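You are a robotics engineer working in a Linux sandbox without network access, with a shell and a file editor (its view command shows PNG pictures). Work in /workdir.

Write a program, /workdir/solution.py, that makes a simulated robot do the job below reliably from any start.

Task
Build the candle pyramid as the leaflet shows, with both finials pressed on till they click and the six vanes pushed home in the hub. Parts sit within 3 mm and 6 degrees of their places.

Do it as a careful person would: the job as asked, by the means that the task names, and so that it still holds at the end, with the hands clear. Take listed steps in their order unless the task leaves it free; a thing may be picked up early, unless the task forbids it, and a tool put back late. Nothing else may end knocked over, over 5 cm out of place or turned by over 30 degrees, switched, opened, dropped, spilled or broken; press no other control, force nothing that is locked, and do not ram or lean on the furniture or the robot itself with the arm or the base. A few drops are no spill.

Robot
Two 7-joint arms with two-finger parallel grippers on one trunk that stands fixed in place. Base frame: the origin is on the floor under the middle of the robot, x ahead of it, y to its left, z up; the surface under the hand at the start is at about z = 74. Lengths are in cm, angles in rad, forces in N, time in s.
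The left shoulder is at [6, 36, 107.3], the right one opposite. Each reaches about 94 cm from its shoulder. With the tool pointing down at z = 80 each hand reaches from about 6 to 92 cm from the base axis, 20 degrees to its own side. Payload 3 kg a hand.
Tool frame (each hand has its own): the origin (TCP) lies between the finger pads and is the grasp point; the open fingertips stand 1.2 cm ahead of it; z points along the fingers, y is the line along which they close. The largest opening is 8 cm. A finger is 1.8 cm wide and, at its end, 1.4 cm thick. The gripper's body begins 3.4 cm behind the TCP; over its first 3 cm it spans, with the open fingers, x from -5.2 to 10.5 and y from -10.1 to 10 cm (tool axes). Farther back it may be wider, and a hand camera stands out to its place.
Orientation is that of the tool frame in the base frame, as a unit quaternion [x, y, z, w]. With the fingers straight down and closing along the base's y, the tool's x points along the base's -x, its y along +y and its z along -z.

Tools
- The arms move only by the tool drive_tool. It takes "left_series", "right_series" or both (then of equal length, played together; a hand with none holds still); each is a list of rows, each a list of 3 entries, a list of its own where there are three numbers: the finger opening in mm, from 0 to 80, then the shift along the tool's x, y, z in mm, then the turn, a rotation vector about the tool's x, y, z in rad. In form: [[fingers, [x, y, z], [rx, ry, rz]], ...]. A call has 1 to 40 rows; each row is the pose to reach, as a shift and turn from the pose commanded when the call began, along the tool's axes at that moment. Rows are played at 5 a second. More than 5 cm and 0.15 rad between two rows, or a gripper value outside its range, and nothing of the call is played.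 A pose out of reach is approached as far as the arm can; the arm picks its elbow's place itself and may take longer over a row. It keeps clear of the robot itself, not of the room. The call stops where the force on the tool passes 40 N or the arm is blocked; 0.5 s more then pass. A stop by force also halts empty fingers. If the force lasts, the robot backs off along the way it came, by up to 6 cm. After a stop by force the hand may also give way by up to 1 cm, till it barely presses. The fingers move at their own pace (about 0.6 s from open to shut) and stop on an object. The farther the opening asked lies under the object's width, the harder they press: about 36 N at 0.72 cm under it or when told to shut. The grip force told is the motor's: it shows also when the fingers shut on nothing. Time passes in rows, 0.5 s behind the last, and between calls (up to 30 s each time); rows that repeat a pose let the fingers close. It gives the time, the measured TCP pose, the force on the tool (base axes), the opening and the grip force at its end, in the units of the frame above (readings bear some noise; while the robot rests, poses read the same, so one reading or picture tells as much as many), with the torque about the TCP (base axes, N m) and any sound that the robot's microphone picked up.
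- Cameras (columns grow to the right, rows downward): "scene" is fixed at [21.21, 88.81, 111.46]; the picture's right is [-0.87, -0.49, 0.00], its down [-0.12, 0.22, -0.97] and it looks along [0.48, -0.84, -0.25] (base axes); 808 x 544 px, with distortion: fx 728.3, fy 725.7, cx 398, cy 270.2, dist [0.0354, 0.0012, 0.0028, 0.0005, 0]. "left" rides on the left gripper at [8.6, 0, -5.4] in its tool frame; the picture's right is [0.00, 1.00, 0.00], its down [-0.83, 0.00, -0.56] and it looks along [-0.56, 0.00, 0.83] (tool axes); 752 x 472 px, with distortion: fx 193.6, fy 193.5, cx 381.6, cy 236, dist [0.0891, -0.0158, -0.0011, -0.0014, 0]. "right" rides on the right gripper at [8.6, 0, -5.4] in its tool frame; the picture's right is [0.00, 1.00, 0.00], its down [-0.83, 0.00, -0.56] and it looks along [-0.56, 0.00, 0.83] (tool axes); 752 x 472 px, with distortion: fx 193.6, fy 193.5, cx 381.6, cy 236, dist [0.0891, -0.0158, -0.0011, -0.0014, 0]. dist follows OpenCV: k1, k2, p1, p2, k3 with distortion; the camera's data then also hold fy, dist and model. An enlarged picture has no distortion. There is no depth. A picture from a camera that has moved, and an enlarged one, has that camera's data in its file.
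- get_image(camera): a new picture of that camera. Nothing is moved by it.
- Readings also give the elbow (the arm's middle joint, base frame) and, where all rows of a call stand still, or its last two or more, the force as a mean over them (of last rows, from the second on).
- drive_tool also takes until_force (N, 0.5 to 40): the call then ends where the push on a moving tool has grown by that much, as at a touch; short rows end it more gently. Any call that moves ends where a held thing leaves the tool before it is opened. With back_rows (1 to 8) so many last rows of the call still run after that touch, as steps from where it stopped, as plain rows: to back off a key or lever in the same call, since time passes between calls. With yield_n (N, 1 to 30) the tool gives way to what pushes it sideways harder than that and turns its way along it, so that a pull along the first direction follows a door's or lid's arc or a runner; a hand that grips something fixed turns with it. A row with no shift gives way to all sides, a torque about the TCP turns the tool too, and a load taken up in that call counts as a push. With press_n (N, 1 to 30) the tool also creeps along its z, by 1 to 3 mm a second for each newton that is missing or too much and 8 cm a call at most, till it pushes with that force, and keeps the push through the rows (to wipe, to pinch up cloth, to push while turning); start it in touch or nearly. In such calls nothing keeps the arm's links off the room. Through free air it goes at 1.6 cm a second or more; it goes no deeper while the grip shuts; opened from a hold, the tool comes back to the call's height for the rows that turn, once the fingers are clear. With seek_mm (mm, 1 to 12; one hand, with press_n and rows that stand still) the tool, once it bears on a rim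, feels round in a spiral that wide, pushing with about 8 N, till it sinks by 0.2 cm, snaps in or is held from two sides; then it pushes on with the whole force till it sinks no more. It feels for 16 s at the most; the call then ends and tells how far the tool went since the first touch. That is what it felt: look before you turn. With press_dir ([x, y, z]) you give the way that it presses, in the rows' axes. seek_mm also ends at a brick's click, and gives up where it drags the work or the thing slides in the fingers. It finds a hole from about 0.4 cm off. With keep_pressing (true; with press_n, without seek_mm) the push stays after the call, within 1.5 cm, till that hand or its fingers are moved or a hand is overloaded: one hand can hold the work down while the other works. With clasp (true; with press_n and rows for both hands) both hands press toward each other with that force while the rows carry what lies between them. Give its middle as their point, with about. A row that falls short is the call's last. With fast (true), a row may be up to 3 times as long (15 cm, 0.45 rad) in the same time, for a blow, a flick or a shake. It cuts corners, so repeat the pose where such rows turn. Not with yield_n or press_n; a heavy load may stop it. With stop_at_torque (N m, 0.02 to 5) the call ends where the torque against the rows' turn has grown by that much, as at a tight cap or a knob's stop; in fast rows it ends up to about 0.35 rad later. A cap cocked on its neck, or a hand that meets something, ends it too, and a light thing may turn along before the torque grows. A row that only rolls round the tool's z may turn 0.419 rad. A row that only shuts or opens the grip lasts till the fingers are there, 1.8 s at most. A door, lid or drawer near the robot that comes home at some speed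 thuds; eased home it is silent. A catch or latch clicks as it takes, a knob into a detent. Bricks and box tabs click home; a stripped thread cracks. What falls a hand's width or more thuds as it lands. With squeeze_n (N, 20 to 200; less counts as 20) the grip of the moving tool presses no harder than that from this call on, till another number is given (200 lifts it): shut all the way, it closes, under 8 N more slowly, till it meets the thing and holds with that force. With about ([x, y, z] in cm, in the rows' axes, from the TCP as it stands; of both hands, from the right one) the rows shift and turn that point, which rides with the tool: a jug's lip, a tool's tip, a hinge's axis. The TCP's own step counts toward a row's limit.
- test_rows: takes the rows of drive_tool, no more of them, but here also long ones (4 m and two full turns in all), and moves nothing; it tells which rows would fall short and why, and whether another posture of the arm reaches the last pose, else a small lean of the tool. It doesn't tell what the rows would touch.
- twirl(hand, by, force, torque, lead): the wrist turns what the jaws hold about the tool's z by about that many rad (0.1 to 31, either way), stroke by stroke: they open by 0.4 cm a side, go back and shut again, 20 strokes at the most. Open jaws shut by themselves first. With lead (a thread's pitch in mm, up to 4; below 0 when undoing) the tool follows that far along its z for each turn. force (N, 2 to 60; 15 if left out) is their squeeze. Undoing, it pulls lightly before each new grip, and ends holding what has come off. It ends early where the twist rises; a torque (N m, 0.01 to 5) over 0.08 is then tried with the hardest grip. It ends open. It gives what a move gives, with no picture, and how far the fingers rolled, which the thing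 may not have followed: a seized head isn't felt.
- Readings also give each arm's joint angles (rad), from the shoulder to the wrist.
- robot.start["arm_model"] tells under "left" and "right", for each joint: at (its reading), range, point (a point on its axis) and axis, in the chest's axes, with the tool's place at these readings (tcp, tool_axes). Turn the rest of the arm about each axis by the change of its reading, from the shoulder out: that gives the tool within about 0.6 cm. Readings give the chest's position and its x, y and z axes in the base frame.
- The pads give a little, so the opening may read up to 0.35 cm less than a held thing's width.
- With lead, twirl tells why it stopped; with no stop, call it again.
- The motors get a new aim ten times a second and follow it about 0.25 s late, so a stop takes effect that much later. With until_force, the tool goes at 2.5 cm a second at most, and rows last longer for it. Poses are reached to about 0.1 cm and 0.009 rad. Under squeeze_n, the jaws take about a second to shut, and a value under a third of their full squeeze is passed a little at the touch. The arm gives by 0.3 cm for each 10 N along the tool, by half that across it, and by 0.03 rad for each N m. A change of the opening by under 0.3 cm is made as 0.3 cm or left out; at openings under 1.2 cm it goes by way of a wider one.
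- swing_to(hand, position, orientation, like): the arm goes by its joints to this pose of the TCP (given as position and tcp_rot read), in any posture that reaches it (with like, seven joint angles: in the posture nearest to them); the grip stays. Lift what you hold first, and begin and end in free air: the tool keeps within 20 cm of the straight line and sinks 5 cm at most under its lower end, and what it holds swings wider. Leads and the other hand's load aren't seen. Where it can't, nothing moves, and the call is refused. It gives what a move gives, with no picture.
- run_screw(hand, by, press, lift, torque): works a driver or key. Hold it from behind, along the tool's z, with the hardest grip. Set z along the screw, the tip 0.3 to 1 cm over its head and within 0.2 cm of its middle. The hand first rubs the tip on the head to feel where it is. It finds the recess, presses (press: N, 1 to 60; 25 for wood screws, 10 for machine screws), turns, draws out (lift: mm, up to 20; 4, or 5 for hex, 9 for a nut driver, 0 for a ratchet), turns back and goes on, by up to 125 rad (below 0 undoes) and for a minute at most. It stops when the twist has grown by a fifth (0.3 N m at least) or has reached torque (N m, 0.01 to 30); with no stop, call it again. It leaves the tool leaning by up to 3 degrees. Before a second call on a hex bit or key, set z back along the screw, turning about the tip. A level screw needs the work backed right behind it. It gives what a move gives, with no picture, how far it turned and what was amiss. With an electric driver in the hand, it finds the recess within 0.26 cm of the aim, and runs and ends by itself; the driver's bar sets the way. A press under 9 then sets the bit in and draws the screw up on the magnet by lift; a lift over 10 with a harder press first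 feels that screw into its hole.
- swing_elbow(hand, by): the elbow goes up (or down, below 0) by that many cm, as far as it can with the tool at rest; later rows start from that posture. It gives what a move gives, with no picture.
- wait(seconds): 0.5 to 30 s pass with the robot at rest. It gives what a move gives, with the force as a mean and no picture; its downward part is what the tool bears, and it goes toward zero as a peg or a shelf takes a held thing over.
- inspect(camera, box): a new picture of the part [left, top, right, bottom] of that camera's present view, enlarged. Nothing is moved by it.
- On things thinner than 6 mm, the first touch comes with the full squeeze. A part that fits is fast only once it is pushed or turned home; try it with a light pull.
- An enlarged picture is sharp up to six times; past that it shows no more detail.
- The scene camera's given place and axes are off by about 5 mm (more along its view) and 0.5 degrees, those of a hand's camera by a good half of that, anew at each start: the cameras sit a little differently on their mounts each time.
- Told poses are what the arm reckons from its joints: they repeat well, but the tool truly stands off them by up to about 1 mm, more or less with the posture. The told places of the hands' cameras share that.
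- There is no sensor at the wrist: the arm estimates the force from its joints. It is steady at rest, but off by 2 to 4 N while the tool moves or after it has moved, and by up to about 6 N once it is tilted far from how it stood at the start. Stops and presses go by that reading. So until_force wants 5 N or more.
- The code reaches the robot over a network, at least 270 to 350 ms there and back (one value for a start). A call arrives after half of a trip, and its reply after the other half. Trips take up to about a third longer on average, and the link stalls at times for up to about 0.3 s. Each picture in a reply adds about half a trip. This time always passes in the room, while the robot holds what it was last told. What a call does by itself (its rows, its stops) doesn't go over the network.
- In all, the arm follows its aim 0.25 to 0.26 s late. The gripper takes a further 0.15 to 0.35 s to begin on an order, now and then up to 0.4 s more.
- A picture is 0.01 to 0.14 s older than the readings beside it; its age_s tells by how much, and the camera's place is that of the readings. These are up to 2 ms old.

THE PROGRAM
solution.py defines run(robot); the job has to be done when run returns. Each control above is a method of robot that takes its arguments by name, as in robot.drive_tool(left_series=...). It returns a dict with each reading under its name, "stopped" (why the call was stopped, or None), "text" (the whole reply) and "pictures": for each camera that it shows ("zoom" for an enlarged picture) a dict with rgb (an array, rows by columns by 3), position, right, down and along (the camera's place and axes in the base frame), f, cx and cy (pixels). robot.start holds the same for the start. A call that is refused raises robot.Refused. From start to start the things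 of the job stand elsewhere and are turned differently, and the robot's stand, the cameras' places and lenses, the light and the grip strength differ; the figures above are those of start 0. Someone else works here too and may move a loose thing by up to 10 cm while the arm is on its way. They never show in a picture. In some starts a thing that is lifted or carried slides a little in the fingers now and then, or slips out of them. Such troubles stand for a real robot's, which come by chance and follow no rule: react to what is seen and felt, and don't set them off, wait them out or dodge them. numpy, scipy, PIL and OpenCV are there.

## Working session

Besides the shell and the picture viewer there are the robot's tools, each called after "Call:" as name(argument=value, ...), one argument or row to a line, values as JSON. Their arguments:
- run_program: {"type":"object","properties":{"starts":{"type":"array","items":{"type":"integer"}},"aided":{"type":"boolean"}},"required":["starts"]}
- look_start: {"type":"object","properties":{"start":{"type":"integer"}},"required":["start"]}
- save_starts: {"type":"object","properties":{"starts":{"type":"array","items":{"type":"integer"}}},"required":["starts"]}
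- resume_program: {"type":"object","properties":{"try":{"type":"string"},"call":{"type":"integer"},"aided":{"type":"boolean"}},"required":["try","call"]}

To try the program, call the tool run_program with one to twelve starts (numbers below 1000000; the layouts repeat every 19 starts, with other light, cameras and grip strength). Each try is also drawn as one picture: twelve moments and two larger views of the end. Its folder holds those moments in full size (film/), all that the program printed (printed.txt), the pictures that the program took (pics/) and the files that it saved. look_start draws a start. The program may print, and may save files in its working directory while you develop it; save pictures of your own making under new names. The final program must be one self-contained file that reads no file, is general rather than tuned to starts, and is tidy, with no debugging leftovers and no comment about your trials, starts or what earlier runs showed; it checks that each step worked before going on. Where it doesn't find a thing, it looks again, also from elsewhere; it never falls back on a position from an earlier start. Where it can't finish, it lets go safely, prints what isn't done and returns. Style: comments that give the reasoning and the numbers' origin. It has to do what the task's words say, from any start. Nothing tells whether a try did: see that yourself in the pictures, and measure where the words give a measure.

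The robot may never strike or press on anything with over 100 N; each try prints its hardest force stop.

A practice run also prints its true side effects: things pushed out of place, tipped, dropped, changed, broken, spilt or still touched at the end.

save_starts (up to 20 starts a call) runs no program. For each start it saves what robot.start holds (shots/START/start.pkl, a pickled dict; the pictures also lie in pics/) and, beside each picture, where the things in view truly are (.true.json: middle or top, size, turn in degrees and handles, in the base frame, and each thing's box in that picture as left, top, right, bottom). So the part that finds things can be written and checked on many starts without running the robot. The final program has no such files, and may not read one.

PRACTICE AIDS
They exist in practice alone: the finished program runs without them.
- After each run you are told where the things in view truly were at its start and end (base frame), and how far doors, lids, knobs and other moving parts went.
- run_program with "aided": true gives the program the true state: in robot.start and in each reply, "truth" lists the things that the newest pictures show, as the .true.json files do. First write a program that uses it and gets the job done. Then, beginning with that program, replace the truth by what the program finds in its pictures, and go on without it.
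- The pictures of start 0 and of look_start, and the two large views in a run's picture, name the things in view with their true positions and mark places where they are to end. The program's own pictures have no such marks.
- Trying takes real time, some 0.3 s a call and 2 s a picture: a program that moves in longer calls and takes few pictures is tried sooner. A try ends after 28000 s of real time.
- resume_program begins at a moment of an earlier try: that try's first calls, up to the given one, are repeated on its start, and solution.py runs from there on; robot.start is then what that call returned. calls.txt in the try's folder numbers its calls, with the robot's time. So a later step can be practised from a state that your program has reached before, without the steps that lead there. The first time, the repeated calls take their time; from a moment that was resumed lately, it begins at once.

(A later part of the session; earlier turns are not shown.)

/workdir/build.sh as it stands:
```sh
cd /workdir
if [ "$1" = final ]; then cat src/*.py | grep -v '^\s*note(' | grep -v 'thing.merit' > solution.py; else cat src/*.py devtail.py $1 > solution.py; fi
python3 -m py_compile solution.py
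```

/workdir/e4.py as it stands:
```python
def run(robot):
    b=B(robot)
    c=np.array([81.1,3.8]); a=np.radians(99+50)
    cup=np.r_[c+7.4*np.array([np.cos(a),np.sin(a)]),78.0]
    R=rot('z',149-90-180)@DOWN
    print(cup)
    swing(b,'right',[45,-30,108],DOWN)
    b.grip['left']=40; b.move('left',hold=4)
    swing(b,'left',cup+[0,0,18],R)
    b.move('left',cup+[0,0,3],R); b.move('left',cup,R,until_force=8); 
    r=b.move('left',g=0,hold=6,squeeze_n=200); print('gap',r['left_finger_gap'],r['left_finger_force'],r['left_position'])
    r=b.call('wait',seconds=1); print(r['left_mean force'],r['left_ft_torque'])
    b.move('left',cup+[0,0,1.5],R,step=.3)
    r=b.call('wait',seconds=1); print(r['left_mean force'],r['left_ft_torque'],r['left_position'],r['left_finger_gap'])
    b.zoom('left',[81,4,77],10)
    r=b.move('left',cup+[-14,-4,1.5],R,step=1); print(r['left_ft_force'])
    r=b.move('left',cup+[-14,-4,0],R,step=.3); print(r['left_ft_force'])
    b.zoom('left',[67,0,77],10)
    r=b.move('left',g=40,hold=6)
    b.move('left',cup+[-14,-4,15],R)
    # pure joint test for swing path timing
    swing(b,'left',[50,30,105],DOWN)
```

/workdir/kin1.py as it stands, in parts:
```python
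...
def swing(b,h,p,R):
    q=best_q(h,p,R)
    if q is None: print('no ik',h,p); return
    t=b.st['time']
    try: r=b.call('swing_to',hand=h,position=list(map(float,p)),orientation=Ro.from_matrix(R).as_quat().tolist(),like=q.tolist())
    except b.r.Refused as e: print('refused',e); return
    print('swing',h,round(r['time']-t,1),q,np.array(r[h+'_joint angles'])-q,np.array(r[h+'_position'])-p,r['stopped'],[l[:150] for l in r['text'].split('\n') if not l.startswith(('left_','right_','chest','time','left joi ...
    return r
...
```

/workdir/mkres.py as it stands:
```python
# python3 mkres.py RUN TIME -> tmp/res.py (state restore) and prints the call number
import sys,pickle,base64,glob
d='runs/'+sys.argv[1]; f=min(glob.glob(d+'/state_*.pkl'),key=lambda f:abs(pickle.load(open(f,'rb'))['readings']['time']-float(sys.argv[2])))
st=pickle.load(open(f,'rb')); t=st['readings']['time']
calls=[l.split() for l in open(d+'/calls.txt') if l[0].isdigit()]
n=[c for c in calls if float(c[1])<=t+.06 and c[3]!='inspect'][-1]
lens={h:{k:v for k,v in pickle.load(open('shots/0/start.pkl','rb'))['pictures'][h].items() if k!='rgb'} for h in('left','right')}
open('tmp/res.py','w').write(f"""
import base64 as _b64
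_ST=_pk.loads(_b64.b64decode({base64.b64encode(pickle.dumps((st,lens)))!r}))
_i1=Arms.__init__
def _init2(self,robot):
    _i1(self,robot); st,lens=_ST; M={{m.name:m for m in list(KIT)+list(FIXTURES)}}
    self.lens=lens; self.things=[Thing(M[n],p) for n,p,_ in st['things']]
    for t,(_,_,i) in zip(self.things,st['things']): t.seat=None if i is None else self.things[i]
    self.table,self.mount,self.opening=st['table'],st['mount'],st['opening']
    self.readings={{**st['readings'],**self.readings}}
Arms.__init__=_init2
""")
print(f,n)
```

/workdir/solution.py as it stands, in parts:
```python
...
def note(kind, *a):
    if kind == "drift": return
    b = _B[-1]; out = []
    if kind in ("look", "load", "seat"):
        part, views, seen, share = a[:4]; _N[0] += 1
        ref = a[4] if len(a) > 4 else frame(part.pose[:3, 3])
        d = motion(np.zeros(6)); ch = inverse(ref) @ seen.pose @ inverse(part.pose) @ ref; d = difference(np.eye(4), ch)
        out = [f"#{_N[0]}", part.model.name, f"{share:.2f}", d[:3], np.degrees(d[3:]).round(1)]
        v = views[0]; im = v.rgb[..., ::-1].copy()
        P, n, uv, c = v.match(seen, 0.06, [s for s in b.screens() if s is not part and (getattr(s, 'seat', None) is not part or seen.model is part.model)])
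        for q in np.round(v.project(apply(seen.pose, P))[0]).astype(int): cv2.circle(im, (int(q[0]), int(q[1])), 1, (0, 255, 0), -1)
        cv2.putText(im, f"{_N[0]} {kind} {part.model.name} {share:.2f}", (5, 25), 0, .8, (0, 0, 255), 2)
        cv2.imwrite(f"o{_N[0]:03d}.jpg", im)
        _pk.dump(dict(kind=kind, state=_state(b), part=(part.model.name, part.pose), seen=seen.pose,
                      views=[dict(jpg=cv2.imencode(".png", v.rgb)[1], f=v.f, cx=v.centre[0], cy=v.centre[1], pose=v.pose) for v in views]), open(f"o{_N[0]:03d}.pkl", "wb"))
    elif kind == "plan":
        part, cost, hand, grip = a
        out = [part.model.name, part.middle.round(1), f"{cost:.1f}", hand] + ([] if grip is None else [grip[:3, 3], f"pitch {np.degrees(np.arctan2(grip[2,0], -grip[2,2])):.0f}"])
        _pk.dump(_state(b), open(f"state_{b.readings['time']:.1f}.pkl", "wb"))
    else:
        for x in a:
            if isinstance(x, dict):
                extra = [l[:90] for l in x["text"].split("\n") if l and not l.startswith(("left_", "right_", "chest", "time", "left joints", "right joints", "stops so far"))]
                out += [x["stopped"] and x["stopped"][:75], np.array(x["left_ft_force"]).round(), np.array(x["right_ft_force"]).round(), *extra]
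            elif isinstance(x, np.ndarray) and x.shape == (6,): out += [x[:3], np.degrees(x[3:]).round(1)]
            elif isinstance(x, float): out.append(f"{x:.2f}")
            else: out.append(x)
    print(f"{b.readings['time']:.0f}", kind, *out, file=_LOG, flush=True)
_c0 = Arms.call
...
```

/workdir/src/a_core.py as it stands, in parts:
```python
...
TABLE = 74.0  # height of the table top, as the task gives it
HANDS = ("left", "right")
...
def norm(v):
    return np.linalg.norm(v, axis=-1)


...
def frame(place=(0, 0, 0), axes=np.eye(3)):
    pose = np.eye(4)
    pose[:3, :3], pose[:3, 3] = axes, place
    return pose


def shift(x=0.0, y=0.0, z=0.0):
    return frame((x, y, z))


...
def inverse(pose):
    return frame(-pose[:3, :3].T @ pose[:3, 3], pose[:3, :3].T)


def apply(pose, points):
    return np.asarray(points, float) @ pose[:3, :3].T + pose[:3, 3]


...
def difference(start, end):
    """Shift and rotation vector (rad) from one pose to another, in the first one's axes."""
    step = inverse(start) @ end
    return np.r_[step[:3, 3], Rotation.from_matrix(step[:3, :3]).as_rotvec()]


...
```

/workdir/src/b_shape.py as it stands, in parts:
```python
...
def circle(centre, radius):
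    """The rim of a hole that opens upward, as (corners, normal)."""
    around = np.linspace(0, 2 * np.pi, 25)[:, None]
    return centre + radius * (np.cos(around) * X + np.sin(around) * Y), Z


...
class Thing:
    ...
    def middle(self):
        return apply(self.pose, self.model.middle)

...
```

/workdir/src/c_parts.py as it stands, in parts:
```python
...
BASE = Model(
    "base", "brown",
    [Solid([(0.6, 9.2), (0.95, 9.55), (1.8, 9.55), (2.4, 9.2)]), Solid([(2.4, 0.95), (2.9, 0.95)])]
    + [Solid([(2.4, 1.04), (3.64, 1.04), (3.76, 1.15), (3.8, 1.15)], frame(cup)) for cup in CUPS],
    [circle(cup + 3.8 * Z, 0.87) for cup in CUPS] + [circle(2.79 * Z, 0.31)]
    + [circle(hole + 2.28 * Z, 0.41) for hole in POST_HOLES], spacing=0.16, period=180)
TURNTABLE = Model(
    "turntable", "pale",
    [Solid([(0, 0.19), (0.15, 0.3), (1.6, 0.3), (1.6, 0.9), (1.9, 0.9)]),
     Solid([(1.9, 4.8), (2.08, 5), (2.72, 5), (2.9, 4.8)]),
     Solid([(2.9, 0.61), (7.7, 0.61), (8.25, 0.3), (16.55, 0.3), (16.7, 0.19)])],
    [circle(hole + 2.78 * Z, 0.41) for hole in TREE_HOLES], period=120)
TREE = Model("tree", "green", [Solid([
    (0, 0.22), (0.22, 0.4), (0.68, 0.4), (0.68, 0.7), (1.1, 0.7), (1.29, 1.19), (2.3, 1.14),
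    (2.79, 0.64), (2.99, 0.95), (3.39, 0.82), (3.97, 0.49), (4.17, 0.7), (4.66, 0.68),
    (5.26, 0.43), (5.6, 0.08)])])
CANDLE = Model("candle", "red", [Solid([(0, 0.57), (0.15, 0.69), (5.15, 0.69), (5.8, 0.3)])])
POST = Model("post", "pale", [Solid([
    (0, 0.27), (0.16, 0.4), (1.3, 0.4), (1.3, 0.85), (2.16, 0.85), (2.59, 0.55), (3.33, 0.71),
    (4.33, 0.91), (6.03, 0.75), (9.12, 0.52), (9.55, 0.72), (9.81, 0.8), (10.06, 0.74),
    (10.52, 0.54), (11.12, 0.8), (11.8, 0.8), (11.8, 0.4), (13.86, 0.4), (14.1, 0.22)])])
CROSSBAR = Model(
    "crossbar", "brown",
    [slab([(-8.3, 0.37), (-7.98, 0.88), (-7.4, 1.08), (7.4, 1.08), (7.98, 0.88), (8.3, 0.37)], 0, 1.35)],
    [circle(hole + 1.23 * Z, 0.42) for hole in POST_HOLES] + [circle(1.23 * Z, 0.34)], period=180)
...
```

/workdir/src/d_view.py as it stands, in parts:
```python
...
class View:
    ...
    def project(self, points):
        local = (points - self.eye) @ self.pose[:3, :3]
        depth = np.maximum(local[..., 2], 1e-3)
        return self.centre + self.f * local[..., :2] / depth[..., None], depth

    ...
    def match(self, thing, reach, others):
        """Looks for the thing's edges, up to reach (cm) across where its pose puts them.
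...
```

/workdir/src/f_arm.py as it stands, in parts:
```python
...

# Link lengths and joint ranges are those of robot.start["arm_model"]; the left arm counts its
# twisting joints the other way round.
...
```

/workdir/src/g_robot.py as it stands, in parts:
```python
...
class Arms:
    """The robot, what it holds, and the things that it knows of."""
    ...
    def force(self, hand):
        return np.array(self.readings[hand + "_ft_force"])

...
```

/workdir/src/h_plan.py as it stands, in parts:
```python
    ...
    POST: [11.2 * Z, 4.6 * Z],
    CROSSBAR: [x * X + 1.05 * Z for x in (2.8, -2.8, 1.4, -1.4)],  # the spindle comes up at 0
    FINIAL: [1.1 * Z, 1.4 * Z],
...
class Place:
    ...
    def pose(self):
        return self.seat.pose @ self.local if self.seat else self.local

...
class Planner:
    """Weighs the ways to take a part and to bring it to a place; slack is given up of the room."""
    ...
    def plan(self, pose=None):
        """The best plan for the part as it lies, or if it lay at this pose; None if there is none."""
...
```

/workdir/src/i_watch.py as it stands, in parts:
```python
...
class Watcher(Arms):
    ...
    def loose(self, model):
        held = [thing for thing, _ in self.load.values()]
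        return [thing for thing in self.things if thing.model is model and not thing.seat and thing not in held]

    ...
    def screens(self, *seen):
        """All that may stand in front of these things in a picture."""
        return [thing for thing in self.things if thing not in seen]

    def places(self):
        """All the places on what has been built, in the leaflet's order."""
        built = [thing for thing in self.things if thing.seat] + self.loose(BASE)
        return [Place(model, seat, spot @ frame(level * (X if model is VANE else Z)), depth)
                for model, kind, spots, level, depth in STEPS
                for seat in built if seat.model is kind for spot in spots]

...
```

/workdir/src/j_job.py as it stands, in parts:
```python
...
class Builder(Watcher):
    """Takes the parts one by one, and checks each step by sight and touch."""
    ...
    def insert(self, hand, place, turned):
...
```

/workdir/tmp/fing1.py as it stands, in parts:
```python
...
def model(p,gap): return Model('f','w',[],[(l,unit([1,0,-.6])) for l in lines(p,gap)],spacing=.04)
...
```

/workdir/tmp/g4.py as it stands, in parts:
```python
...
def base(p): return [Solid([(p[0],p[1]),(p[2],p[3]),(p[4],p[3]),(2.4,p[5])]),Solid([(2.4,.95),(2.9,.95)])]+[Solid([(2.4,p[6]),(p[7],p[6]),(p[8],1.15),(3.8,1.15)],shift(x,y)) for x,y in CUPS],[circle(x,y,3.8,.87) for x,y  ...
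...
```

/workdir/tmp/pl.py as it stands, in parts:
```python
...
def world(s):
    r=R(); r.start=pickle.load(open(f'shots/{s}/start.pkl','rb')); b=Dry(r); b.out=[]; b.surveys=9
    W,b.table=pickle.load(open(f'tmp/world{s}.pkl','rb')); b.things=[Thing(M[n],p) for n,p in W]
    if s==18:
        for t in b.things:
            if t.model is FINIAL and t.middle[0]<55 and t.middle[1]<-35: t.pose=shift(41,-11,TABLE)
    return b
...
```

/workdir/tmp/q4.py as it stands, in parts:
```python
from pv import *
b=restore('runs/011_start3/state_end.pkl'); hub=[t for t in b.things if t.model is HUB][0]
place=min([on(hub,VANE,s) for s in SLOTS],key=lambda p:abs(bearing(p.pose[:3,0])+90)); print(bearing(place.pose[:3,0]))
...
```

```bash
cd /workdir; kill -- -$(cat /tmp/bash_jobs.1000/579c1960c91e/pid); sed -i 's/for x in (2.8, -2.8, 1.4, -1.4)\],  # the spindle comes up at 0/for x in (2.8, -2.8, 1.4, -1.4, 4.8, -4.8)],  # between its holes/' src/h_plan.py; export OMP_NUM_THREADS=1; cat > tmp/t.py <<'E'
import sys; sys.path.insert(0,'/workdir/tmp')
from pl import *
for s in (0,8,14,16):
    b=world(s); c=b.loose(CROSSBAR)[0]; base=b.loose(BASE)[0]; base.pose=shift(46,0,TABLE)
    b.things=[t for t in b.things if t.model not in (TURNTABLE,TREE,CANDLE,POST)]
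    place=[p for p in b.places() if p.model is CROSSBAR][0]
    for k in SLACKS:
        t0=time.time(); p=Planner(b,c,place,k).plan(); print(s,k,c.pose[2].round(3),p and (round(p.cost,1),p.hand,p.grip[:3,3],p.grip[2,:3],p.offside),round(time.time()-t0))
        if p: break
E
python3 tmp/t.py; cat > devtail.py <<'E'


import pickle as _pk, time as _tm, traceback as _tb
np.set_printoptions(precision=2, suppress=True, linewidth=220)
_B = []; _N = [0]; _LOG = open("dev.txt", "w"); _T0 = _tm.time()
_i0 = Arms.__init__
def _init(self, robot): _i0(self, robot); _B.append(self)
Arms.__init__ = _init
def _state(b):
    ix = lambda t: b.things.index(t) if t in b.things else None
    return dict(things=[(t.model.name, t.pose, ix(t.seat)) for t in b.things], table=b.table, mount=b.mount, reckoned=b.reckoned, opening=b.opening,
                load={h: (ix(t), g) for h, (t, g) in b.load.items()}, readings={k: v for k, v in b.readings.items() if k not in ("pictures", "truth", "arm_model")},
                more=dict(sited=b.sited, surveys=b.surveys, vacated=b.vacated))
def note(kind, *a):
    if kind in ("drift", "merit"): return
    b = _B[-1]; out = []
    if kind in ("look", "load", "seat", "gauge"):
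        part, views, seen, share = a[:4]; _N[0] += 1
        ref = a[4] if len(a) > 4 else part.pose if kind == "gauge" else frame(part.pose[:3, 3])
        ch = inverse(ref) @ seen.pose @ inverse(part.pose) @ ref; d = difference(np.eye(4), ch)
        out = [f"#{_N[0]}", part.model.name, f"{share:.2f}", d[:3], np.degrees(d[3:]).round(1)]
        v = views[0]; im = v.rgb[..., ::-1].copy()
        P, n, uv, c = v.match(seen, 0.06, [s for s in b.screens() if s is not part and norm(s.middle - seen.middle) > .3 and (getattr(s, 'seat', None) is not part or seen.model is part.model)])
        for q in np.round(v.project(apply(seen.pose, P))[0]).astype(int): cv2.circle(im, (int(q[0]), int(q[1])), 1, (0, 255, 0), -1)
        cv2.putText(im, f"{_N[0]} {kind} {part.model.name} {share:.2f}", (5, 25), 0, .8, (0, 0, 255), 2)
        cv2.imwrite(f"o{_N[0]:03d}.jpg", im, [1, 75])
        if share < .72 or kind == "gauge" and len(views) == 1:
            _pk.dump(dict(kind=kind, state=_state(b), part=(part.model.name, part.pose), seen=seen.pose,
                      views=[dict(jpg=cv2.imencode(".jpg", v.rgb, [1, 98])[1], f=v.f, cx=v.centre[0], cy=v.centre[1], pose=v.pose, hands=[(g.pose, 2*g.centres[0,1]-1.45) for g in v.hands]) for v in views]), open(f"o{_N[0]:03d}.pkl", "wb"))
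    elif kind == "plan":
        p = a[0]; grip = p.grip
        out = [p.part.model.name, p.part.middle.round(1), f"{p.cost:.1f}", p.hand, grip[:3, 3], f"pitch {np.degrees(np.arctan2(grip[2,0], -grip[2,2])):.0f}", p.offside or "", "" if p.place.seat else f"-> {p.place.pose[:2, 3].round()}"]
    else:
        for x in a:
            if isinstance(x, dict):
                extra = [l[:90] for l in x["text"].split("\n") if l and not l.startswith(("left_", "right_", "chest", "time", "left joints", "right joints", "stops so far", "stopped in"))]
                out += [x["stopped"] and x["stopped"][:75], np.array(x["left_ft_force"]).round(), np.array(x["right_ft_force"]).round(), *extra]
            elif isinstance(x, np.ndarray) and x.shape == (6,): out += [x[:3], np.degrees(x[3:]).round(1)]
            elif isinstance(x, float): out.append(f"{x:.2f}")
            else: out.append(x)
    print(f"{b.readings['time']:.0f}", kind, *out, file=_LOG, flush=True)
_c0 = Arms.call
def _call(self, name, **k):
    try: r = _c0(self, name, **k)
    except self.robot.Refused as e: note("REFUSED", name, str(e)[:120]); raise
    if r.get("heard"): note("HEARD", r["heard"])
    if name != "inspect" and "press_n" not in k and (r["stopped"] or max(norm(np.array(r[h + "_ft_force"])) for h in HANDS) > 13):
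        note("STOP" if r["stopped"] else "FORCE", name, "<".join(f.name for f in _tb.extract_stack()[-2:-7:-1]), r)
    return r
Arms.call = _call
_s0 = Builder.step
def _step(self):
    _pk.dump(_state(self), open(f"state_{self.readings['time']:.1f}.pkl", "wb")); return _s0(self)
Builder.step = _step
_run = run
def run(robot):
    try: _run(robot)
    except Exception: print(_tb.format_exc()[-900:])
    note("end", _tm.time() - _T0, _tm.process_time()); _pk.dump(_state(_B[-1]), open("state_end.pkl", "wb"))
E
python3 - <<'E'
s=open('/workdir/mkres.py').read()
s=s.replace("    self.readings={{**st['readings'],**self.readings}}\n","""    self.readings={{**st['readings'],**self.readings}}; self.__dict__.update(st.get('more',dict(sited=True,surveys=1)))
    for t in self.things: t.clicked=True
    self.load={{h:(self.things[i],g) for h,(i,g) in st['load'].items()}}
    self.calibrate=lambda h:True; r0=self.reach; rec=self.recover
    def first(): self.reach=r0; self.recover=rec
    self.reach=lambda *a:True; self.recover=first
""").replace(" and c[3]!='inspect'","")
open('/workdir/mkres.py','w').write(s)
E
bash build.sh; df -h /workdir | tail -1; du -sh runs
```

```text
0 0 [ 0.  0.  1. 74.] None 8
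0 0.2 [ 0.  0.  1. 74.] (np.float64(11.6), 'right', array([2.722, 0.   , 1.34 ]), array([-0.259,  0.   , -0.966]), 2.5) 5
8 0 [ 0.  0.  1. 74.] None 5
8 0.2 [ 0.  0.  1. 74.] (np.float64(12.5), 'left', array([ 4.878, -0.   ,  1.34 ]), array([-0.259,  0.   , -0.966]), -1.3) 4
14 0 [ 0.  0.  1. 74.] (np.float64(9.9), 'right', array([-2.8 ,  0.  ,  1.35]), array([-0.,  0., -1.]), 2.5) 3
16 0 [ 0.  0.  1. 74.] (np.float64(8.7), 'right', array([2.8 , 0.  , 1.35]), array([-0.,  0., -1.]), 2.5) 2
/dev/vda        252G  2.1G   80G   3% /
622M	runs
```

```bash
cd /workdir; ls; wc -l src/*; ls runs | tail -5; pgrep -af python | head
```

```text
__pycache__
ba1.py
build.sh
dev.py
devtail.py
dv.py
e1.py
e2.py
e3.py
e4.py
e5.py
e6.py
kin0.py
kin1.py
lib0.py
mkres.py
montage.py
pics
rect.py
runs
shots
solution.py
src
start0
tmp
    98 src/a_core.py
   160 src/b_shape.py
    88 src/c_parts.py
   169 src/d_view.py
   268 src/e_survey.py
   185 src/f_arm.py
   272 src/g_robot.py
   241 src/h_plan.py
   280 src/i_watch.py
   367 src/j_job.py
  2128 total
013_start3
014_start3
015_start3
016_start3
017_start3
```

```bash
cd /workdir; cat src/j_job.py
```

```text
# ---------------------------------------------------------------- the job

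GIVE = 0.03  # cm that the arm gives for each newton along the tool, and half that across it
TOUCH, FIRM = 8, 28  # pushes: the least that is felt for sure, and more than any push fit takes
SLACKS = (0, 0.2, 0.45)  # room that is given up, step by step, where nothing else will do


class Builder(Watcher):
    """Takes the parts one by one, and checks each step by sight and touch."""

    errand = None  # the place that the part in the fingers is on its way to
    sited = False  # whether the base stands where there is room to build

    # ---- taking

    def approach(self, hand, tool, opening, posture):
        """Goes to where a grasp begins; the fingers open wider only once they are there."""
        self.park(OTHER[hand])
        if opening < self.opening[hand]:
            self.fingers(hand, opening)
        ready = tool @ shift(z=-APPROACH)
        self.travel(hand, ready, nearest(hand, ready, posture))
        if abs(opening - self.opening[hand]) > 0.01:
            self.fingers(hand, opening)

    def close_on(self, hand, tool, width, squeeze=35):
        try:
            self.move(hand, tool @ shift(z=-2))
            self.move(hand, tool, 0.7, until_force=10)
            self.fingers(hand, 0, squeeze_n=squeeze)
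            note("gap", self.gap(hand), width, self.readings[hand + "_finger_force"])
            if not max(width - 0.6, 0.2) < self.gap(hand) < width + 0.3:  # the pads give by up to 0.35
                raise Trouble(f"the fingers shut to {self.gap(hand):.2f} cm instead of {width:.2f}")
        except Trouble:
            self.let_go(hand)
            raise

    def take(self, plan):
        """Takes a part and lifts it; False if it turns out to lie so that another plan is needed."""
        part, hand, planned = plan.part, plan.hand, plan.part.pose
        width, grip = span(part.model, plan.grip), plan.grip @ shift(y=plan.offside)
        self.approach(hand, planned @ grip, width + 2 * (SPARE + abs(plan.offside)), plan.posture)
        if not self.measure(part, [self.close_view(hand, surroundings(part, 1.2))]):
            self.forget(part)
            raise Trouble(f"the {part.model.name} is not where it was")
        if norm(difference(planned @ grip, part.pose @ grip) * (1, 1, 1, 5, 5, 5)) > 1.3:
            return False
        if part.model is VANE and abs(part.pose[2, 3] - resting(VANE, 0, 1.2)[2, 3]) < 0.3:
            self.vacated.append(part.pose)
        self.close_on(hand, part.pose @ grip, width, 200 if part.model in (BASE, FINIAL) else 35)
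        self.load[hand] = part, shift(y=plan.offside) @ inverse(self.tool(hand)) @ part.pose
        self.errand = plan.place
        self.lift(hand)
        views = [self.close_view(hand, surroundings(part, 0.5))]
        if part.model in (TURNTABLE, HUB):
            spin(part, views)
            self.load[hand] = part, inverse(self.tool(hand)) @ part.pose
        self.measure_load(hand, views)
        return True

    def lift(self, hand):
        part = self.load[hand][0]
        self.move(hand, frame(2.5 * way_out(part.model, part.pose)) @ self.tool(hand), 1)

    def let_go(self, hand):
        self.load.pop(hand, None)
        self.fingers(hand, self.gap(hand) + 2 * SPARE + 0.1)
        self.move(hand, self.tool(hand) @ shift(z=-4), 1.5)

    # ---- fitting

    def holding(self, hand, pose):
        """The tool's pose that gives the part in its fingers this pose."""
        return pose @ inverse(self.load[hand][1])

    def view_of_joint(self, hand, part, place):
        """A picture of a part and what it goes into, in which the latter has been measured."""
        seat = place.seat
        near = seat.skin[norm(seat.skin - place.pose[:3, 3]) < (20 if seat.model is BASE else 9)]
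        views = [self.close_view(hand, np.vstack([part.skin[norm(part.model.skin[:, :2]) < 8.5], near]))]
        self.measure_seat(seat, views, part.model is TREE)
        return views

    def measure_joint(self, hand, place):
        """Both halves are measured in the same picture, so the camera's own error drops out."""
        part = self.check_load(hand)
        if not self.measure_load(hand, self.view_of_joint(hand, part, place)):
            raise Trouble(f"the {part.model.name} is not as it was in the fingers")
        return part

    def aim(self, hand, place, turned):
        """Brings the part to just before its hole."""
        for _ in range(7):
            part = self.measure_joint(hand, place)
            goal = place.above(place.depth + 0.35, turned)
            miss = difference(part.pose, goal)
            note("miss", miss)
            aside = miss[:3] - (miss[:3] @ place.out) * place.out
            if norm(aside) < 0.065 and norm(miss[:3]) < 0.3 and norm(miss[3:]) < 0.03:
                break
            self.move(hand, self.holding(hand, goal), 1.5)

    def press(self, hand, direction, force, **options):
        """Presses along a direction, and lets the arm spring back."""
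        tool = self.tool(hand)
        reply = self.drive(hand, [tool] * (12 if force > TOUCH else 7), press_n=force,
                           press_dir=(direction @ tool[:3, :3]).tolist(), **options)
        note("press", force, options, reply)
        for _ in range(3):
            left = -self.force(hand) @ direction
            if left > 6:
                self.drive(hand, [frame(-left * GIVE * direction) @ self.tool(hand)] * 2)

    def push_in(self, hand, place, turned):
        """Lowers a part into its hole, feeling for that if need be; gives whether it went in."""
        part, down = self.load[hand][0], -place.pose[:3, 2]
        goal = self.holding(hand, place.above(0, turned))
        reply = self.drive(hand, straight(self.tool(hand), goal, 0.25), until_force=TOUCH)
        note("down", place.shortfall(part), reply)
        self.check_load(hand)
        self.press(hand, down, TOUCH, **({"seek_mm": 3} if place.shortfall(part) > 0.6 else {}))
        note("short", place.shortfall(part))
        left = place.shortfall(part)
        if left < min(place.depth - 0.3, 1) and (left > 0.3 or part.model is FINIAL):
            self.press(hand, down, FIRM)
            note("short", place.shortfall(part))
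        return place.shortfall(part) < 0.5

    def slide_in(self, hand, place, turned):
        """Slides a vane home by sight, as the pyramid yields to 4 N, which the arm cannot feel.

        It goes a little beyond home: the hub has that much play, and then the tang is at the end.
        """
        for height in (place.depth - 0.6, -0.25):
            self.move(hand, self.holding(hand, place.above(height, turned)), 0.2)
            part = self.measure_joint(hand, place)
            note("short", place.shortfall(part), difference(place.pose, part.pose))
            if place.shortfall(part) > max(height, 0) + 0.4:
                return False
        return True

    def bring(self, hand, place):
        """Takes the part in the fingers to a place and leaves it there."""
        (part, grasp), clicks = self.load[hand], self.clicks
        for slack in SLACKS:
            _, turned, posture = Planner(self, part, place, slack).best_turn(hand, inverse(grasp))
            if turned is not None:
                break
        else:
            raise NoWay(f"the {part.model.name} cannot be placed as it is held")
        self.park(OTHER[hand])
        hover = self.holding(hand, place.above(place.depth + 2, turned))
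        self.travel(hand, hover, nearest(hand, hover, posture))
        if place.seat:
            self.insert(hand, place, turned)
            part.clicked = self.clicks > clicks
            self.let_go(hand)
            self.put(part, frame(place.pose[:3, 3], part.pose[:3, :3]))
            self.confirm(part, place, self.view_of_joint(hand, part, place))
        else:
            self.measure_load(hand, [self.close_view(hand, surroundings(part, 0.5))])
            goal = self.holding(hand, place.above(-0.05, turned))
            self.drive(hand, straight(self.tool(hand), goal, 0.25), until_force=TOUCH)
            self.let_go(hand)
            self.put(part, place.above(0, turned))
            if not self.measure(part, [self.close_view(hand, surroundings(part, 1.2))]):
                self.forget(part)
                raise Trouble(f"the {part.model.name} has not stayed where it was put")

    def insert(self, hand, place, turned):
        for _ in range(3):
            self.aim(hand, place, turned)
            if (self.slide_in if place.model is VANE else self.push_in)(hand, place, turned):
                return
            self.check_load(hand)
            self.move(hand, self.holding(hand, place.above(place.depth + 1, turned)), 1)
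        raise Trouble(f"the {place.model.name} does not go in")

    def set_down(self, hand):
        """Puts the part in the fingers on a free spot: at rest if it can, or else as it is held."""
        part = self.load[hand][0]
        poses = [pose for group in waiting_poses(self, part) for pose in group[::3]]
        lowered = shift(*-part.middle[:2], TABLE - part.skin[:, 2].min()) @ part.pose
        poses += [shift(*pose[:2, 3], height) @ lowered for height in (0, 1.5) for pose in poses[::4]]
        for pose in self.vacated * (part.model is VANE) + poses:
            try:
                return self.bring(hand, Place(part.model, None, pose, turns=range(0, 360, 60 if pose[2, 2] > 0.999 and part.model.round else 360)))
            except NoWay:
                if hand not in self.load:
                    raise
        raise Trouble(f"there is no spot to put the {part.model.name} down")

    def click_home(self, finial):
        """Presses on a finial's tip with the end of a shut finger, which cannot slip as a grip does."""
        fingertip, obstacles, clicks = shift(0, -0.6, -1.2), self.obstacles([finial]), self.clicks
        grips = [shift(z=2.02) @ turn(Z, spun) @ DOWN @ fingertip for spun in range(0, 360, 30)]
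        (_, posture), hand, grip = min(
            ((obstacles.posture(hand, finial.pose @ grip), hand, grip) for hand in HANDS for grip in grips),
            key=lambda way: way[0][0])
        if posture is None:
            raise NoWay("no hand reaches the finial")
        self.approach(hand, finial.pose @ grip, 0, posture)
        self.measure(finial, [self.close_view(hand, surroundings(finial, 1.2))])
        ready = self.tool(hand)
        self.move(hand, finial.pose @ grip @ shift(z=-0.8))
        self.drive(hand, straight(self.tool(hand), finial.pose @ grip, 0.25), until_force=TOUCH)
        for _ in range(3):
            if self.clicks == clicks:
                self.press(hand, -Z, 30)
        self.move(hand, ready)
        if self.clicks == clicks:
            print("A finial was pressed with 30 N, but no click was heard.")
        finial.clicked = True

    # ---- turning

    def turn_round(self, thing, degrees):
        hand, grip, posture = turning_grip(self, thing, degrees)
        width, whole = span(thing.model, grip), united(thing, self.turning_with(thing))
        self.approach(hand, thing.pose @ grip, width + 2 * SPARE, posture)
        self.measure_seat(thing, [self.close_view(hand, whole.skin)], True)
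        self.close_on(hand, thing.pose @ grip, width)
        start = self.tool(hand)
        steps = np.linspace(0, degrees, int(abs(degrees) / 4) + 2)[1:]
        self.drive(hand, [start @ turn(Z, -a) for a in steps])
        self.put(thing, self.tool(hand) @ inverse(start) @ thing.pose)
        self.let_go(hand)
        views = [self.close_view(hand, whole.skin)]
        self.find_turn(thing, views)
        self.measure_seat(thing, views, True)

    def align(self, thing):
        """Turns the turntable or the fan as the leaflet shows it from above, if it has strayed."""
        for _ in range(2):
            shown = bearing(self.loose(BASE)[0].pose[:3, 0]) + (90 if thing.model is TURNTABLE else 0)
            error = (shown - bearing(thing.pose[:3, 0]) + 30) % 60 - 30
            note("align", thing.model.name, error)
            if abs(error) < 4:
                break
            self.turn_round(thing, error)

    # ---- deciding

    def first_plan(self, parts, places, slack):
        plans = (Planner(self, part, place, slack).plan() for part in parts for place in places)
        return next(filter(None, plans), None)

    def helpful_turn(self, vanes, places, slack):
        """By how much to turn the fan, for a start, to bring an empty slot within reach."""
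        hub, before = places[0].seat, places[0].seat.pose
        for degrees in (60, -60, 120, -120, 180):
            self.put(hub, before @ turn(Z, degrees))
            plan = self.first_plan(vanes, places, slack)
            self.put(hub, before)
            if plan:
                return 60 * np.sign(degrees)
        return 0

    def fill(self, places):
        """Brings a part to one of these places, or a step nearer to that."""
        model = places[0].model
        parts = sorted(self.loose(model), key=lambda part: norm(part.middle - places[0].seat.middle))
        if not parts:
            raise Trouble(f"no {model.name} is to be seen")
        for part in parts:
            part.pose = levelled(model, part.pose)
        # Parts that lie go first: they take a leaning hand, which needs the most room.
        for slack, lying in itertools.product(SLACKS, (True, False)):
            group = [part for part in parts if (part.pose[2, 2] < 0.9) == lying]
            plan = self.first_plan(group, places, slack)
            degrees = self.helpful_turn(group, places, slack) if model is VANE and not plan else 0
            if degrees:
                return self.turn_round(places[0].seat, degrees)
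            plan = plan or next(filter(None, (detour(self, part, places[0], slack) for part in group)), None)
            if plan:
                return self.carry(plan)
        raise Trouble(f"no hand can bring a {model.name} to its place")

    def carry(self, plan):
        note("plan", plan)
        if self.take(plan):
            self.bring(plan.hand, plan.place)

    def site(self, base):
        """Moves the base, while it is bare, to where there is room to build."""
        place = building_site(self, base)
        plan = place and next(filter(None, (self.first_plan([base], [place], slack) for slack in SLACKS)), None)
        if plan:
            self.carry(plan)
        self.sited = not plan or norm(base.pose[:2, 3] - place.pose[:2, 3]) < 2

    def step(self):
        """Does the next thing that is to be done; gives whether the pyramid is finished and sound."""
        places, errand, self.errand = self.next_places(), self.errand, None
        silent = [thing for thing in self.things if thing.model is FINIAL and thing.seat and not thing.clicked]
        if self.load:  # after a setback the part gets one more try as it is held
            (hand,) = self.load
            if errand and (not errand.seat or errand.seat in self.things and not self.occupant(errand)):
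                self.bring(hand, errand)
            else:
                self.set_down(hand)
        elif not self.loose(BASE) or self.surveys < len(CHANGES) and any(lacking(self.things, m) for m in KIT):
            raise Trouble("not all the parts have been found")
        elif not self.sited:
            self.site(self.loose(BASE)[0])
        elif silent:
            self.click_home(silent[0])
        elif not places:
            self.align(next(thing for thing in self.things if thing.model is HUB))
            return self.inspect()
        elif places[0].model is not HUB or self.inspect():  # under the fan nothing can be put right
            if places[0].model is CANDLE and len(places) == len(CUPS):
                self.align(next(thing for thing in self.things if thing.model is TURNTABLE))
            self.fill(places)
        return False

    def recover(self):
        """Draws a part that is still held out of where it may be, and takes a new look at everything."""
        for hand, (part, _) in list(self.load.items()):
            if self.gap(hand) < 0.2:
                self.forget(self.load.pop(hand)[0])
            elif self.errand:
                self.lift(hand)
        self.survey()

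    def build(self):
        """Works till the pyramid stands, or till so many setbacks say that it will not."""
        for hand in HANDS:
            for _, spun in zip(range(3), (0, 60, -60)):  # another background may show the fingers better
                if self.reach(hand, parking(hand) @ turn(Z, spun)) and self.calibrate(hand):
                    break
        upset, setbacks = True, 0
        for _ in range(80):  # some 25 steps do it when all goes well
            try:
                if upset:
                    self.recover()
                upset = False
                if self.step():
                    return True
            except Trouble as trouble:
                print("Setback:", trouble)
                note("SETBACK", trouble)
                upset, setbacks = True, setbacks + 1
                if setbacks > 12:
                    break
        return False

    def withdraw(self):
        for hand in HANDS:
            try:
                if hand in self.load:
                    self.set_down(hand)
                self.park(hand)
            except Trouble as trouble:
                print(f"The {hand} hand could not withdraw:", trouble)


def run(robot):
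    builder = Builder(robot)
    done = builder.build()
    builder.withdraw()
    fitted = [thing.model for thing in builder.things if thing.seat]
    left = [f"{KIT[model] - fitted.count(model)} x {model.name}" for model, *_ in STEPS
            if fitted.count(model) < KIT[model]]
    print("The pyramid is built." if done else "Not done: " + (", ".join(left) or "the last check"))
```

```bash
cd /workdir; cat src/i_watch.py
```

```text
# ---------------------------------------------------------------- keeping track of the parts

# Poses (x, y, height over the table, turn) from which one hand sees its half of the table, and how
# they are changed from one look to the next, so that nothing stays hidden in the same way.
OUTLOOKS = np.array([(40, 28, 31, 0), (55, 10, 31, 55), (68, 28, 30, 0), (60, 32, 31, -70),
                     (58, 18, 31, -175)])
CHANGES = [(0, 0, 0, 0), (-5, -11, 1, 25), (6, 7, -2, 40)]

# The leaflet's steps: a part, what it is fitted to and where on that, how far up (a vane: out) its
# origin then sits, and how deep it slides in.
STEPS = [
    (TURNTABLE, BASE, [turn(Z, 90)], 1.3, 1.6),
    (TREE, TURNTABLE, [frame(hole) for hole in TREE_HOLES], 2.03, 0.9),
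    (CANDLE, BASE, [frame(cup) for cup in CUPS], 2.4, 1.4),
    (POST, BASE, [frame(hole) for hole in POST_HOLES], 1.1, 1.3),
    (CROSSBAR, BASE, [np.eye(4)], 12.9, 5.1),
    (FINIAL, POST, [np.eye(4)], 13.1, 1.0),
    (HUB, TURNTABLE, [turn(Z, 30)], 15.25, 1.45),
    (VANE, HUB, SLOTS, -1.44, 1.44),
]
PROUD = 0.24  # a part that stands out by more is not home: the task allows 0.3


def surroundings(thing, margin):
    return (thing.skin[::7, None] + margin * np.vstack([np.eye(3), -np.eye(3)])).reshape(-1, 3)


class Watcher(Arms):
    """Finds the parts and measures them: on the table, in the fingers and in the pyramid."""

    surveys = 0

    # ---- what is known

    def loose(self, model):
        held = [thing for thing, _ in self.load.values()]
        return [thing for thing in self.things if thing.model is model and not thing.seat and thing not in held]

    def riders(self, seat):
        return [thing for thing in self.things if thing.seat is seat]

    def turning_with(self, thing):
        """The trees of the turntable or the vanes of the hub; they show how it is turned."""
        return [rider for rider in self.riders(thing) if rider.model in (TREE, VANE)]

    def forget(self, thing):
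        for rider in self.riders(thing):
            self.forget(rider)
        self.things = [other for other in self.things if other is not thing]

    def screens(self, *seen):
        """All that may stand in front of these things in a picture."""
        return [thing for thing in self.things if thing not in seen]

    def places(self):
        """All the places on what has been built, in the leaflet's order."""
        built = [thing for thing in self.things if thing.seat] + self.loose(BASE)
        return [Place(model, seat, spot @ frame(level * (X if model is VANE else Z)), depth)
                for model, kind, spots, level, depth in STEPS
                for seat in built if seat.model is kind for spot in spots]

    def occupant(self, place):
        for thing in self.riders(place.seat):
            if thing.model is place.model and norm(thing.pose[:3, 3] - place.pose[:3, 3]) < 0.7:
                return thing
        return None

    def next_places(self):
        """The empty places of the first step that is not finished."""
        empty = [place for place in self.places() if not self.occupant(place)]
        return [place for place in empty if place.model is empty[0].model]

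    # ---- the whole table

    def wide_views(self, hand):
        self.park(OTHER[hand])
        views = []
        for x, y, height, yaw in OUTLOOKS + CHANGES[self.surveys % len(CHANGES)]:
            if self.reach(hand, shift(x, y * SIDE[hand], TABLE + height) @ turn(Z, yaw * SIDE[hand]) @ DOWN):
                views.append(self.wide_view(hand))
        if len(views) < 3:
            raise Trouble(f"the {hand} hand cannot look over the table")
        table = table_chroma(views)
        for view in views:
            view.colours = classify(view, table)
        return views

    def survey(self):
        """Looks over the table, forgets loose parts that have gone, and finds those that lack."""
        try:
            votes = Votes([view for hand in HANDS if hand not in self.load for view in self.wide_views(hand)])
        finally:
            self.surveys += 1
        if not self.things:
            self.table = votes.table
        for part in [part for model in KIT for part in self.loose(model)]:
            seen = Thing(part.model, part.pose)
            if self.riders(part):
                self.track(part, votes.showing(part))
            elif len(votes.showing(part)) > 2 and (
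                    merit(seen, votes, self.things, part) < 0.42 or norm(seen.middle - part.middle) > 1):
                self.forget(part)
        if any(self.riders(base) for base in self.loose(BASE)) or lacking(self.things, TURNTABLE) and self.loose(BASE):
            self.inspect()
        for _ in range(4):  # what a closer look rules out keeps its pixels, so it is not found again
            find_all(votes, self.things)
            if all([self.examine(thing) for thing in self.things if not thing.sure]):
                break
        note("survey", [(m.name, lacking(self.things, m)) for m in list(KIT) + list(FIXTURES) if lacking(self.things, m)])

    def track(self, base, views):
        """Follows a base that has been pushed or moved, with all that stands on it."""
        seen = Thing(BASE, base.pose)
        if fit(seen, views, looseness(base), 0.6, self.screens(base)) < 0.6:
            slide(seen, views, (12, 12, 0), 0.6)
            spin(seen, views)
            self.put(base, squared(seen))
            fit(seen, views, looseness(base), 0.6, self.screens(base))
        self.put(base, squared(seen))

    # ---- single parts

    def examine(self, part):
        """Takes a closer look at a part that the wide pictures left in doubt."""
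        views = self.look_round(surroundings(part, 1.5), 2, 60, 14 + 2 * part.model.radius)
        part.sure = True
        if views and not self.measure(part, views):
            self.forget(part)
        return part in self.things

    def measure(self, part, views):
        """Measures a loose part in close pictures; False if they do not show it."""
        model, screens = part.model, self.screens(part)
        floor = max(part.skin[:, 2].min() - TABLE, 0)
        lying = [turn(Z, yaw) @ resting(model, tilt, floor) for tilt in tilts(model) if model in (FINIAL, TREE, CANDLE)
                 for yaw in range(0, 360, 20 if tilt else 360)]
        # Close pictures tell little of depth, so height and tilt are let go only if that fits
        # better. A small part may also lie in quite another way than it was taken to.
        trials = [(part.pose, (0.5, 0.5, 0.06, 0.7, 0.7, 5)), (part.pose, (0.5, 0.5, 0.4, 6, 6, 5))]
        trials += [(shift(*(part.middle - apply(pose, model.middle))[:2]) @ pose, (0.5, 0.5, 0.1, 3, 3, 12))
                   for pose in lying]
        best, pose = 0.0, None
        for number, (start, spread) in enumerate(trials):
            if best > 0.87 or number == 2 and best > 0.65:
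                break
            seen = Thing(model, start)
            slide(seen, views, (0.9, 0.9, 0), 0.15, screens)
            share = fit(seen, views, spread, 0.35, screens, frame(seen.middle)) - 0.12 * (number > 1)
            if share > best + (0.08 if number == 1 else 0):
                best, pose = share, seen.pose
        note("look", part, views, Thing(model, part.pose if pose is None else pose), best)
        if best > 0.52:
            self.put(part, pose)
        return best > 0.52

    def check_load(self, hand):
        part = self.load[hand][0]
        if self.gap(hand) < 0.2:  # the thinnest hold, the spindle, is 0.6 wide
            self.forget(self.load.pop(hand)[0])
            raise Trouble(f"the {part.model.name} has slipped out of the fingers")
        return part

    def measure_load(self, hand, views):
        """Measures how a part sits in the fingers; False if the pictures do not show it there."""
        part, tool = self.check_load(hand), self.tool(hand)
        screens, pads = self.screens(part), tool @ shift(z=PAD)
        seen = Thing(part.model, part.pose)
        sag = 5 if part.model is BASE else 1  # only the base is heavy enough to pry the pads apart
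        share = fit(seen, views, (0.15, 0.03, 0.15, sag, 4, 1), 0.2 * sag, screens, pads)
        if share < 0.75:  # it may have slid or swivelled between the pads
            rival, steps = Thing(part.model, part.pose), np.arange(-1.2, 1.21, 0.2)
            scan(rival, views, [pads @ shift(x, 0, z) @ turn(Y, a) @ inverse(pads) @ part.pose
                                for x in steps for z in steps for a in range(-30, 31, 3)], 0.2, screens)
            rival_share = fit(rival, views, (0.3, 0.03, 0.3, sag, 6, 2), 0.3, screens, pads)
            if rival_share > share + 0.08:
                seen, share = rival, rival_share
        note("load", part, views, seen, share, pads)
        if share > 0.45:
            self.load[hand] = part, inverse(tool) @ seen.pose
            self.follow()
        return share > 0.45

    # ---- the pyramid

    def find_turn(self, thing, views):
        """The turntable and the hub turn at a touch; this finds how they stand by what is on them."""
        riders = self.turning_with(thing)
        if riders:
            seen = united(thing, riders)
            turns = [thing.pose @ turn(Z, a) for a in np.arange(-58, 58, 1.5)]
            scan(seen, views, sorted(turns, key=lambda pose: angle(pose[:3, 0], thing.pose[:3, 0])), 0.2,
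                 self.screens(thing, *riders))
            if angle(seen.pose[:3, 0], thing.pose[:3, 0]) > 4:
                self.put(thing, seen.pose)

    def measure_seat(self, seat, views, with_riders=False):
        """Measures a piece of the pyramid; the base can slide, and the others lean or turn."""
        spread = {BASE: (0.3, 0.3, 0.08, 0.2, 0.2, 2), TURNTABLE: (0.08, 0.08, 0.06, 1, 1, 10),
                  HUB: (0.2, 0.2, 0.1, 1, 1, 5)}.get(seat.model, (0.08, 0.08, 0.06, 0.7, 0.7, 0.1))
        riders = self.turning_with(seat) if with_riders else []
        seen, screens = united(seat, riders), self.screens(seat, *riders)
        share = fit(seen, views, spread, 0.35, screens)
        if share < 0.7:  # it may be farther off than a fit reaches
            rival = Thing(seen.model, seat.pose)
            slide(rival, views, (1.5, 1.5, 0), 0.15, screens)
            if seat.model in (TURNTABLE, HUB) and not riders:
                spin(rival, views)
            rival_share = fit(rival, views, spread, 0.35, screens)
            if rival_share > share + 0.1:
                seen, share = rival, rival_share
        note("seat", seat, views, seen, share)
        if share < 0.5:
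            raise Trouble(f"the {seat.model.name} is not where it was")
        self.put(seat, seen.pose)

    def gauge(self, part, place, views):
        """(share of edges that fit, pose) of a part that is in its place but may stand out of it."""
        yaw = 0 if part.model is VANE else bearing((inverse(place.pose) @ part.pose)[:3, 0])
        screens = self.screens(part, *self.turning_with(part))
        seen = Thing(part.model, place.above(0, turn(Z, yaw)))
        if sum(len(view.lines(seen, screens)) for view in views) < 40:
            return np.nan, seen.pose  # too little of it shows to tell anything
        spread, best = np.r_[0.1 + 0.3 * place.out, 3, 3, 3], (-1, None)
        for height in np.arange(0, place.depth, 0.45):
            seen.pose = place.above(height, turn(Z, yaw))
            share = fit(seen, views, spread, 0.45 if part.model is VANE else 0.3, screens, seen.pose)
            if share > best[0] + 0.1:
                best = share, seen.pose
            if best[0] > 0.75:
                break
        note("gauge", Thing(part.model, place.above(0, turn(Z, yaw))), views, Thing(part.model, best[1]), best[0])
        return best

    def confirm(self, part, place, views):
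        """Counts a part as fitted, and takes a look from all sides unless these pictures show it home."""
        share, pose = self.gauge(part, place, views)
        home = share > 0.55 and abs(place.shortfall(Thing(part.model, pose))) < PROUD
        self.put(part, pose if home else frame(place.pose[:3, 3], part.pose[:3, :3]))
        part.seat = place.seat
        if not home:
            self.inspect(part)

    def inspect(self, suspect=None):
        """Checks the pyramid from three sides; gives whether all that was fitted is still home.

        A part that has gone is forgotten, and one that stands out counts as loose again if it can
        be taken out by itself. A part that slipped from the fingers may have fallen into its place.
        """
        (base,), sound = self.loose(BASE), True
        fitted = [(self.occupant(place), place) for place in self.places() if self.occupant(place)]
        ghosts = [(Thing(place.model, place.pose), place) for place in self.next_places()
                  if lacking(self.things, place.model)]
        views = self.look_round(np.vstack([base.skin] + [part.skin for part, _ in fitted + ghosts]), 3, 45, 32)
        if not views:
            raise Trouble("no hand can look at the pyramid")
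        self.measure_seat(base, views[:1])
        for view in views[1:]:  # each pose of the arm errs in its own way, which the base reveals
            seen = Thing(BASE, base.pose)
            fit(seen, [view], (0.2, 0.2, 0.1, 0.15, 0.15, 0.4), 0.35, self.screens(base))
            view.pose = base.pose @ inverse(seen.pose) @ view.pose
        for part, place in fitted:
            if part not in self.things:
                continue
            self.find_turn(part, views)
            share, pose = self.gauge(part, place, views)
            if share < 0.3:
                self.forget(part)
            elif share > 0.45:
                self.put(part, pose)
                if place.shortfall(part) > PROUD and (part is suspect or part.model in (TREE, CANDLE, VANE)):
                    part.seat = None
            sound &= part in self.things and part.seat is not None
        for part, place in ghosts:
            share, part.pose = self.gauge(part, place, views)
            if share > 0.65 and lacking(self.things, part.model):
                part.seat = place.seat if place.shortfall(part) < PROUD else None
                self.things.append(part)
        return sound
```

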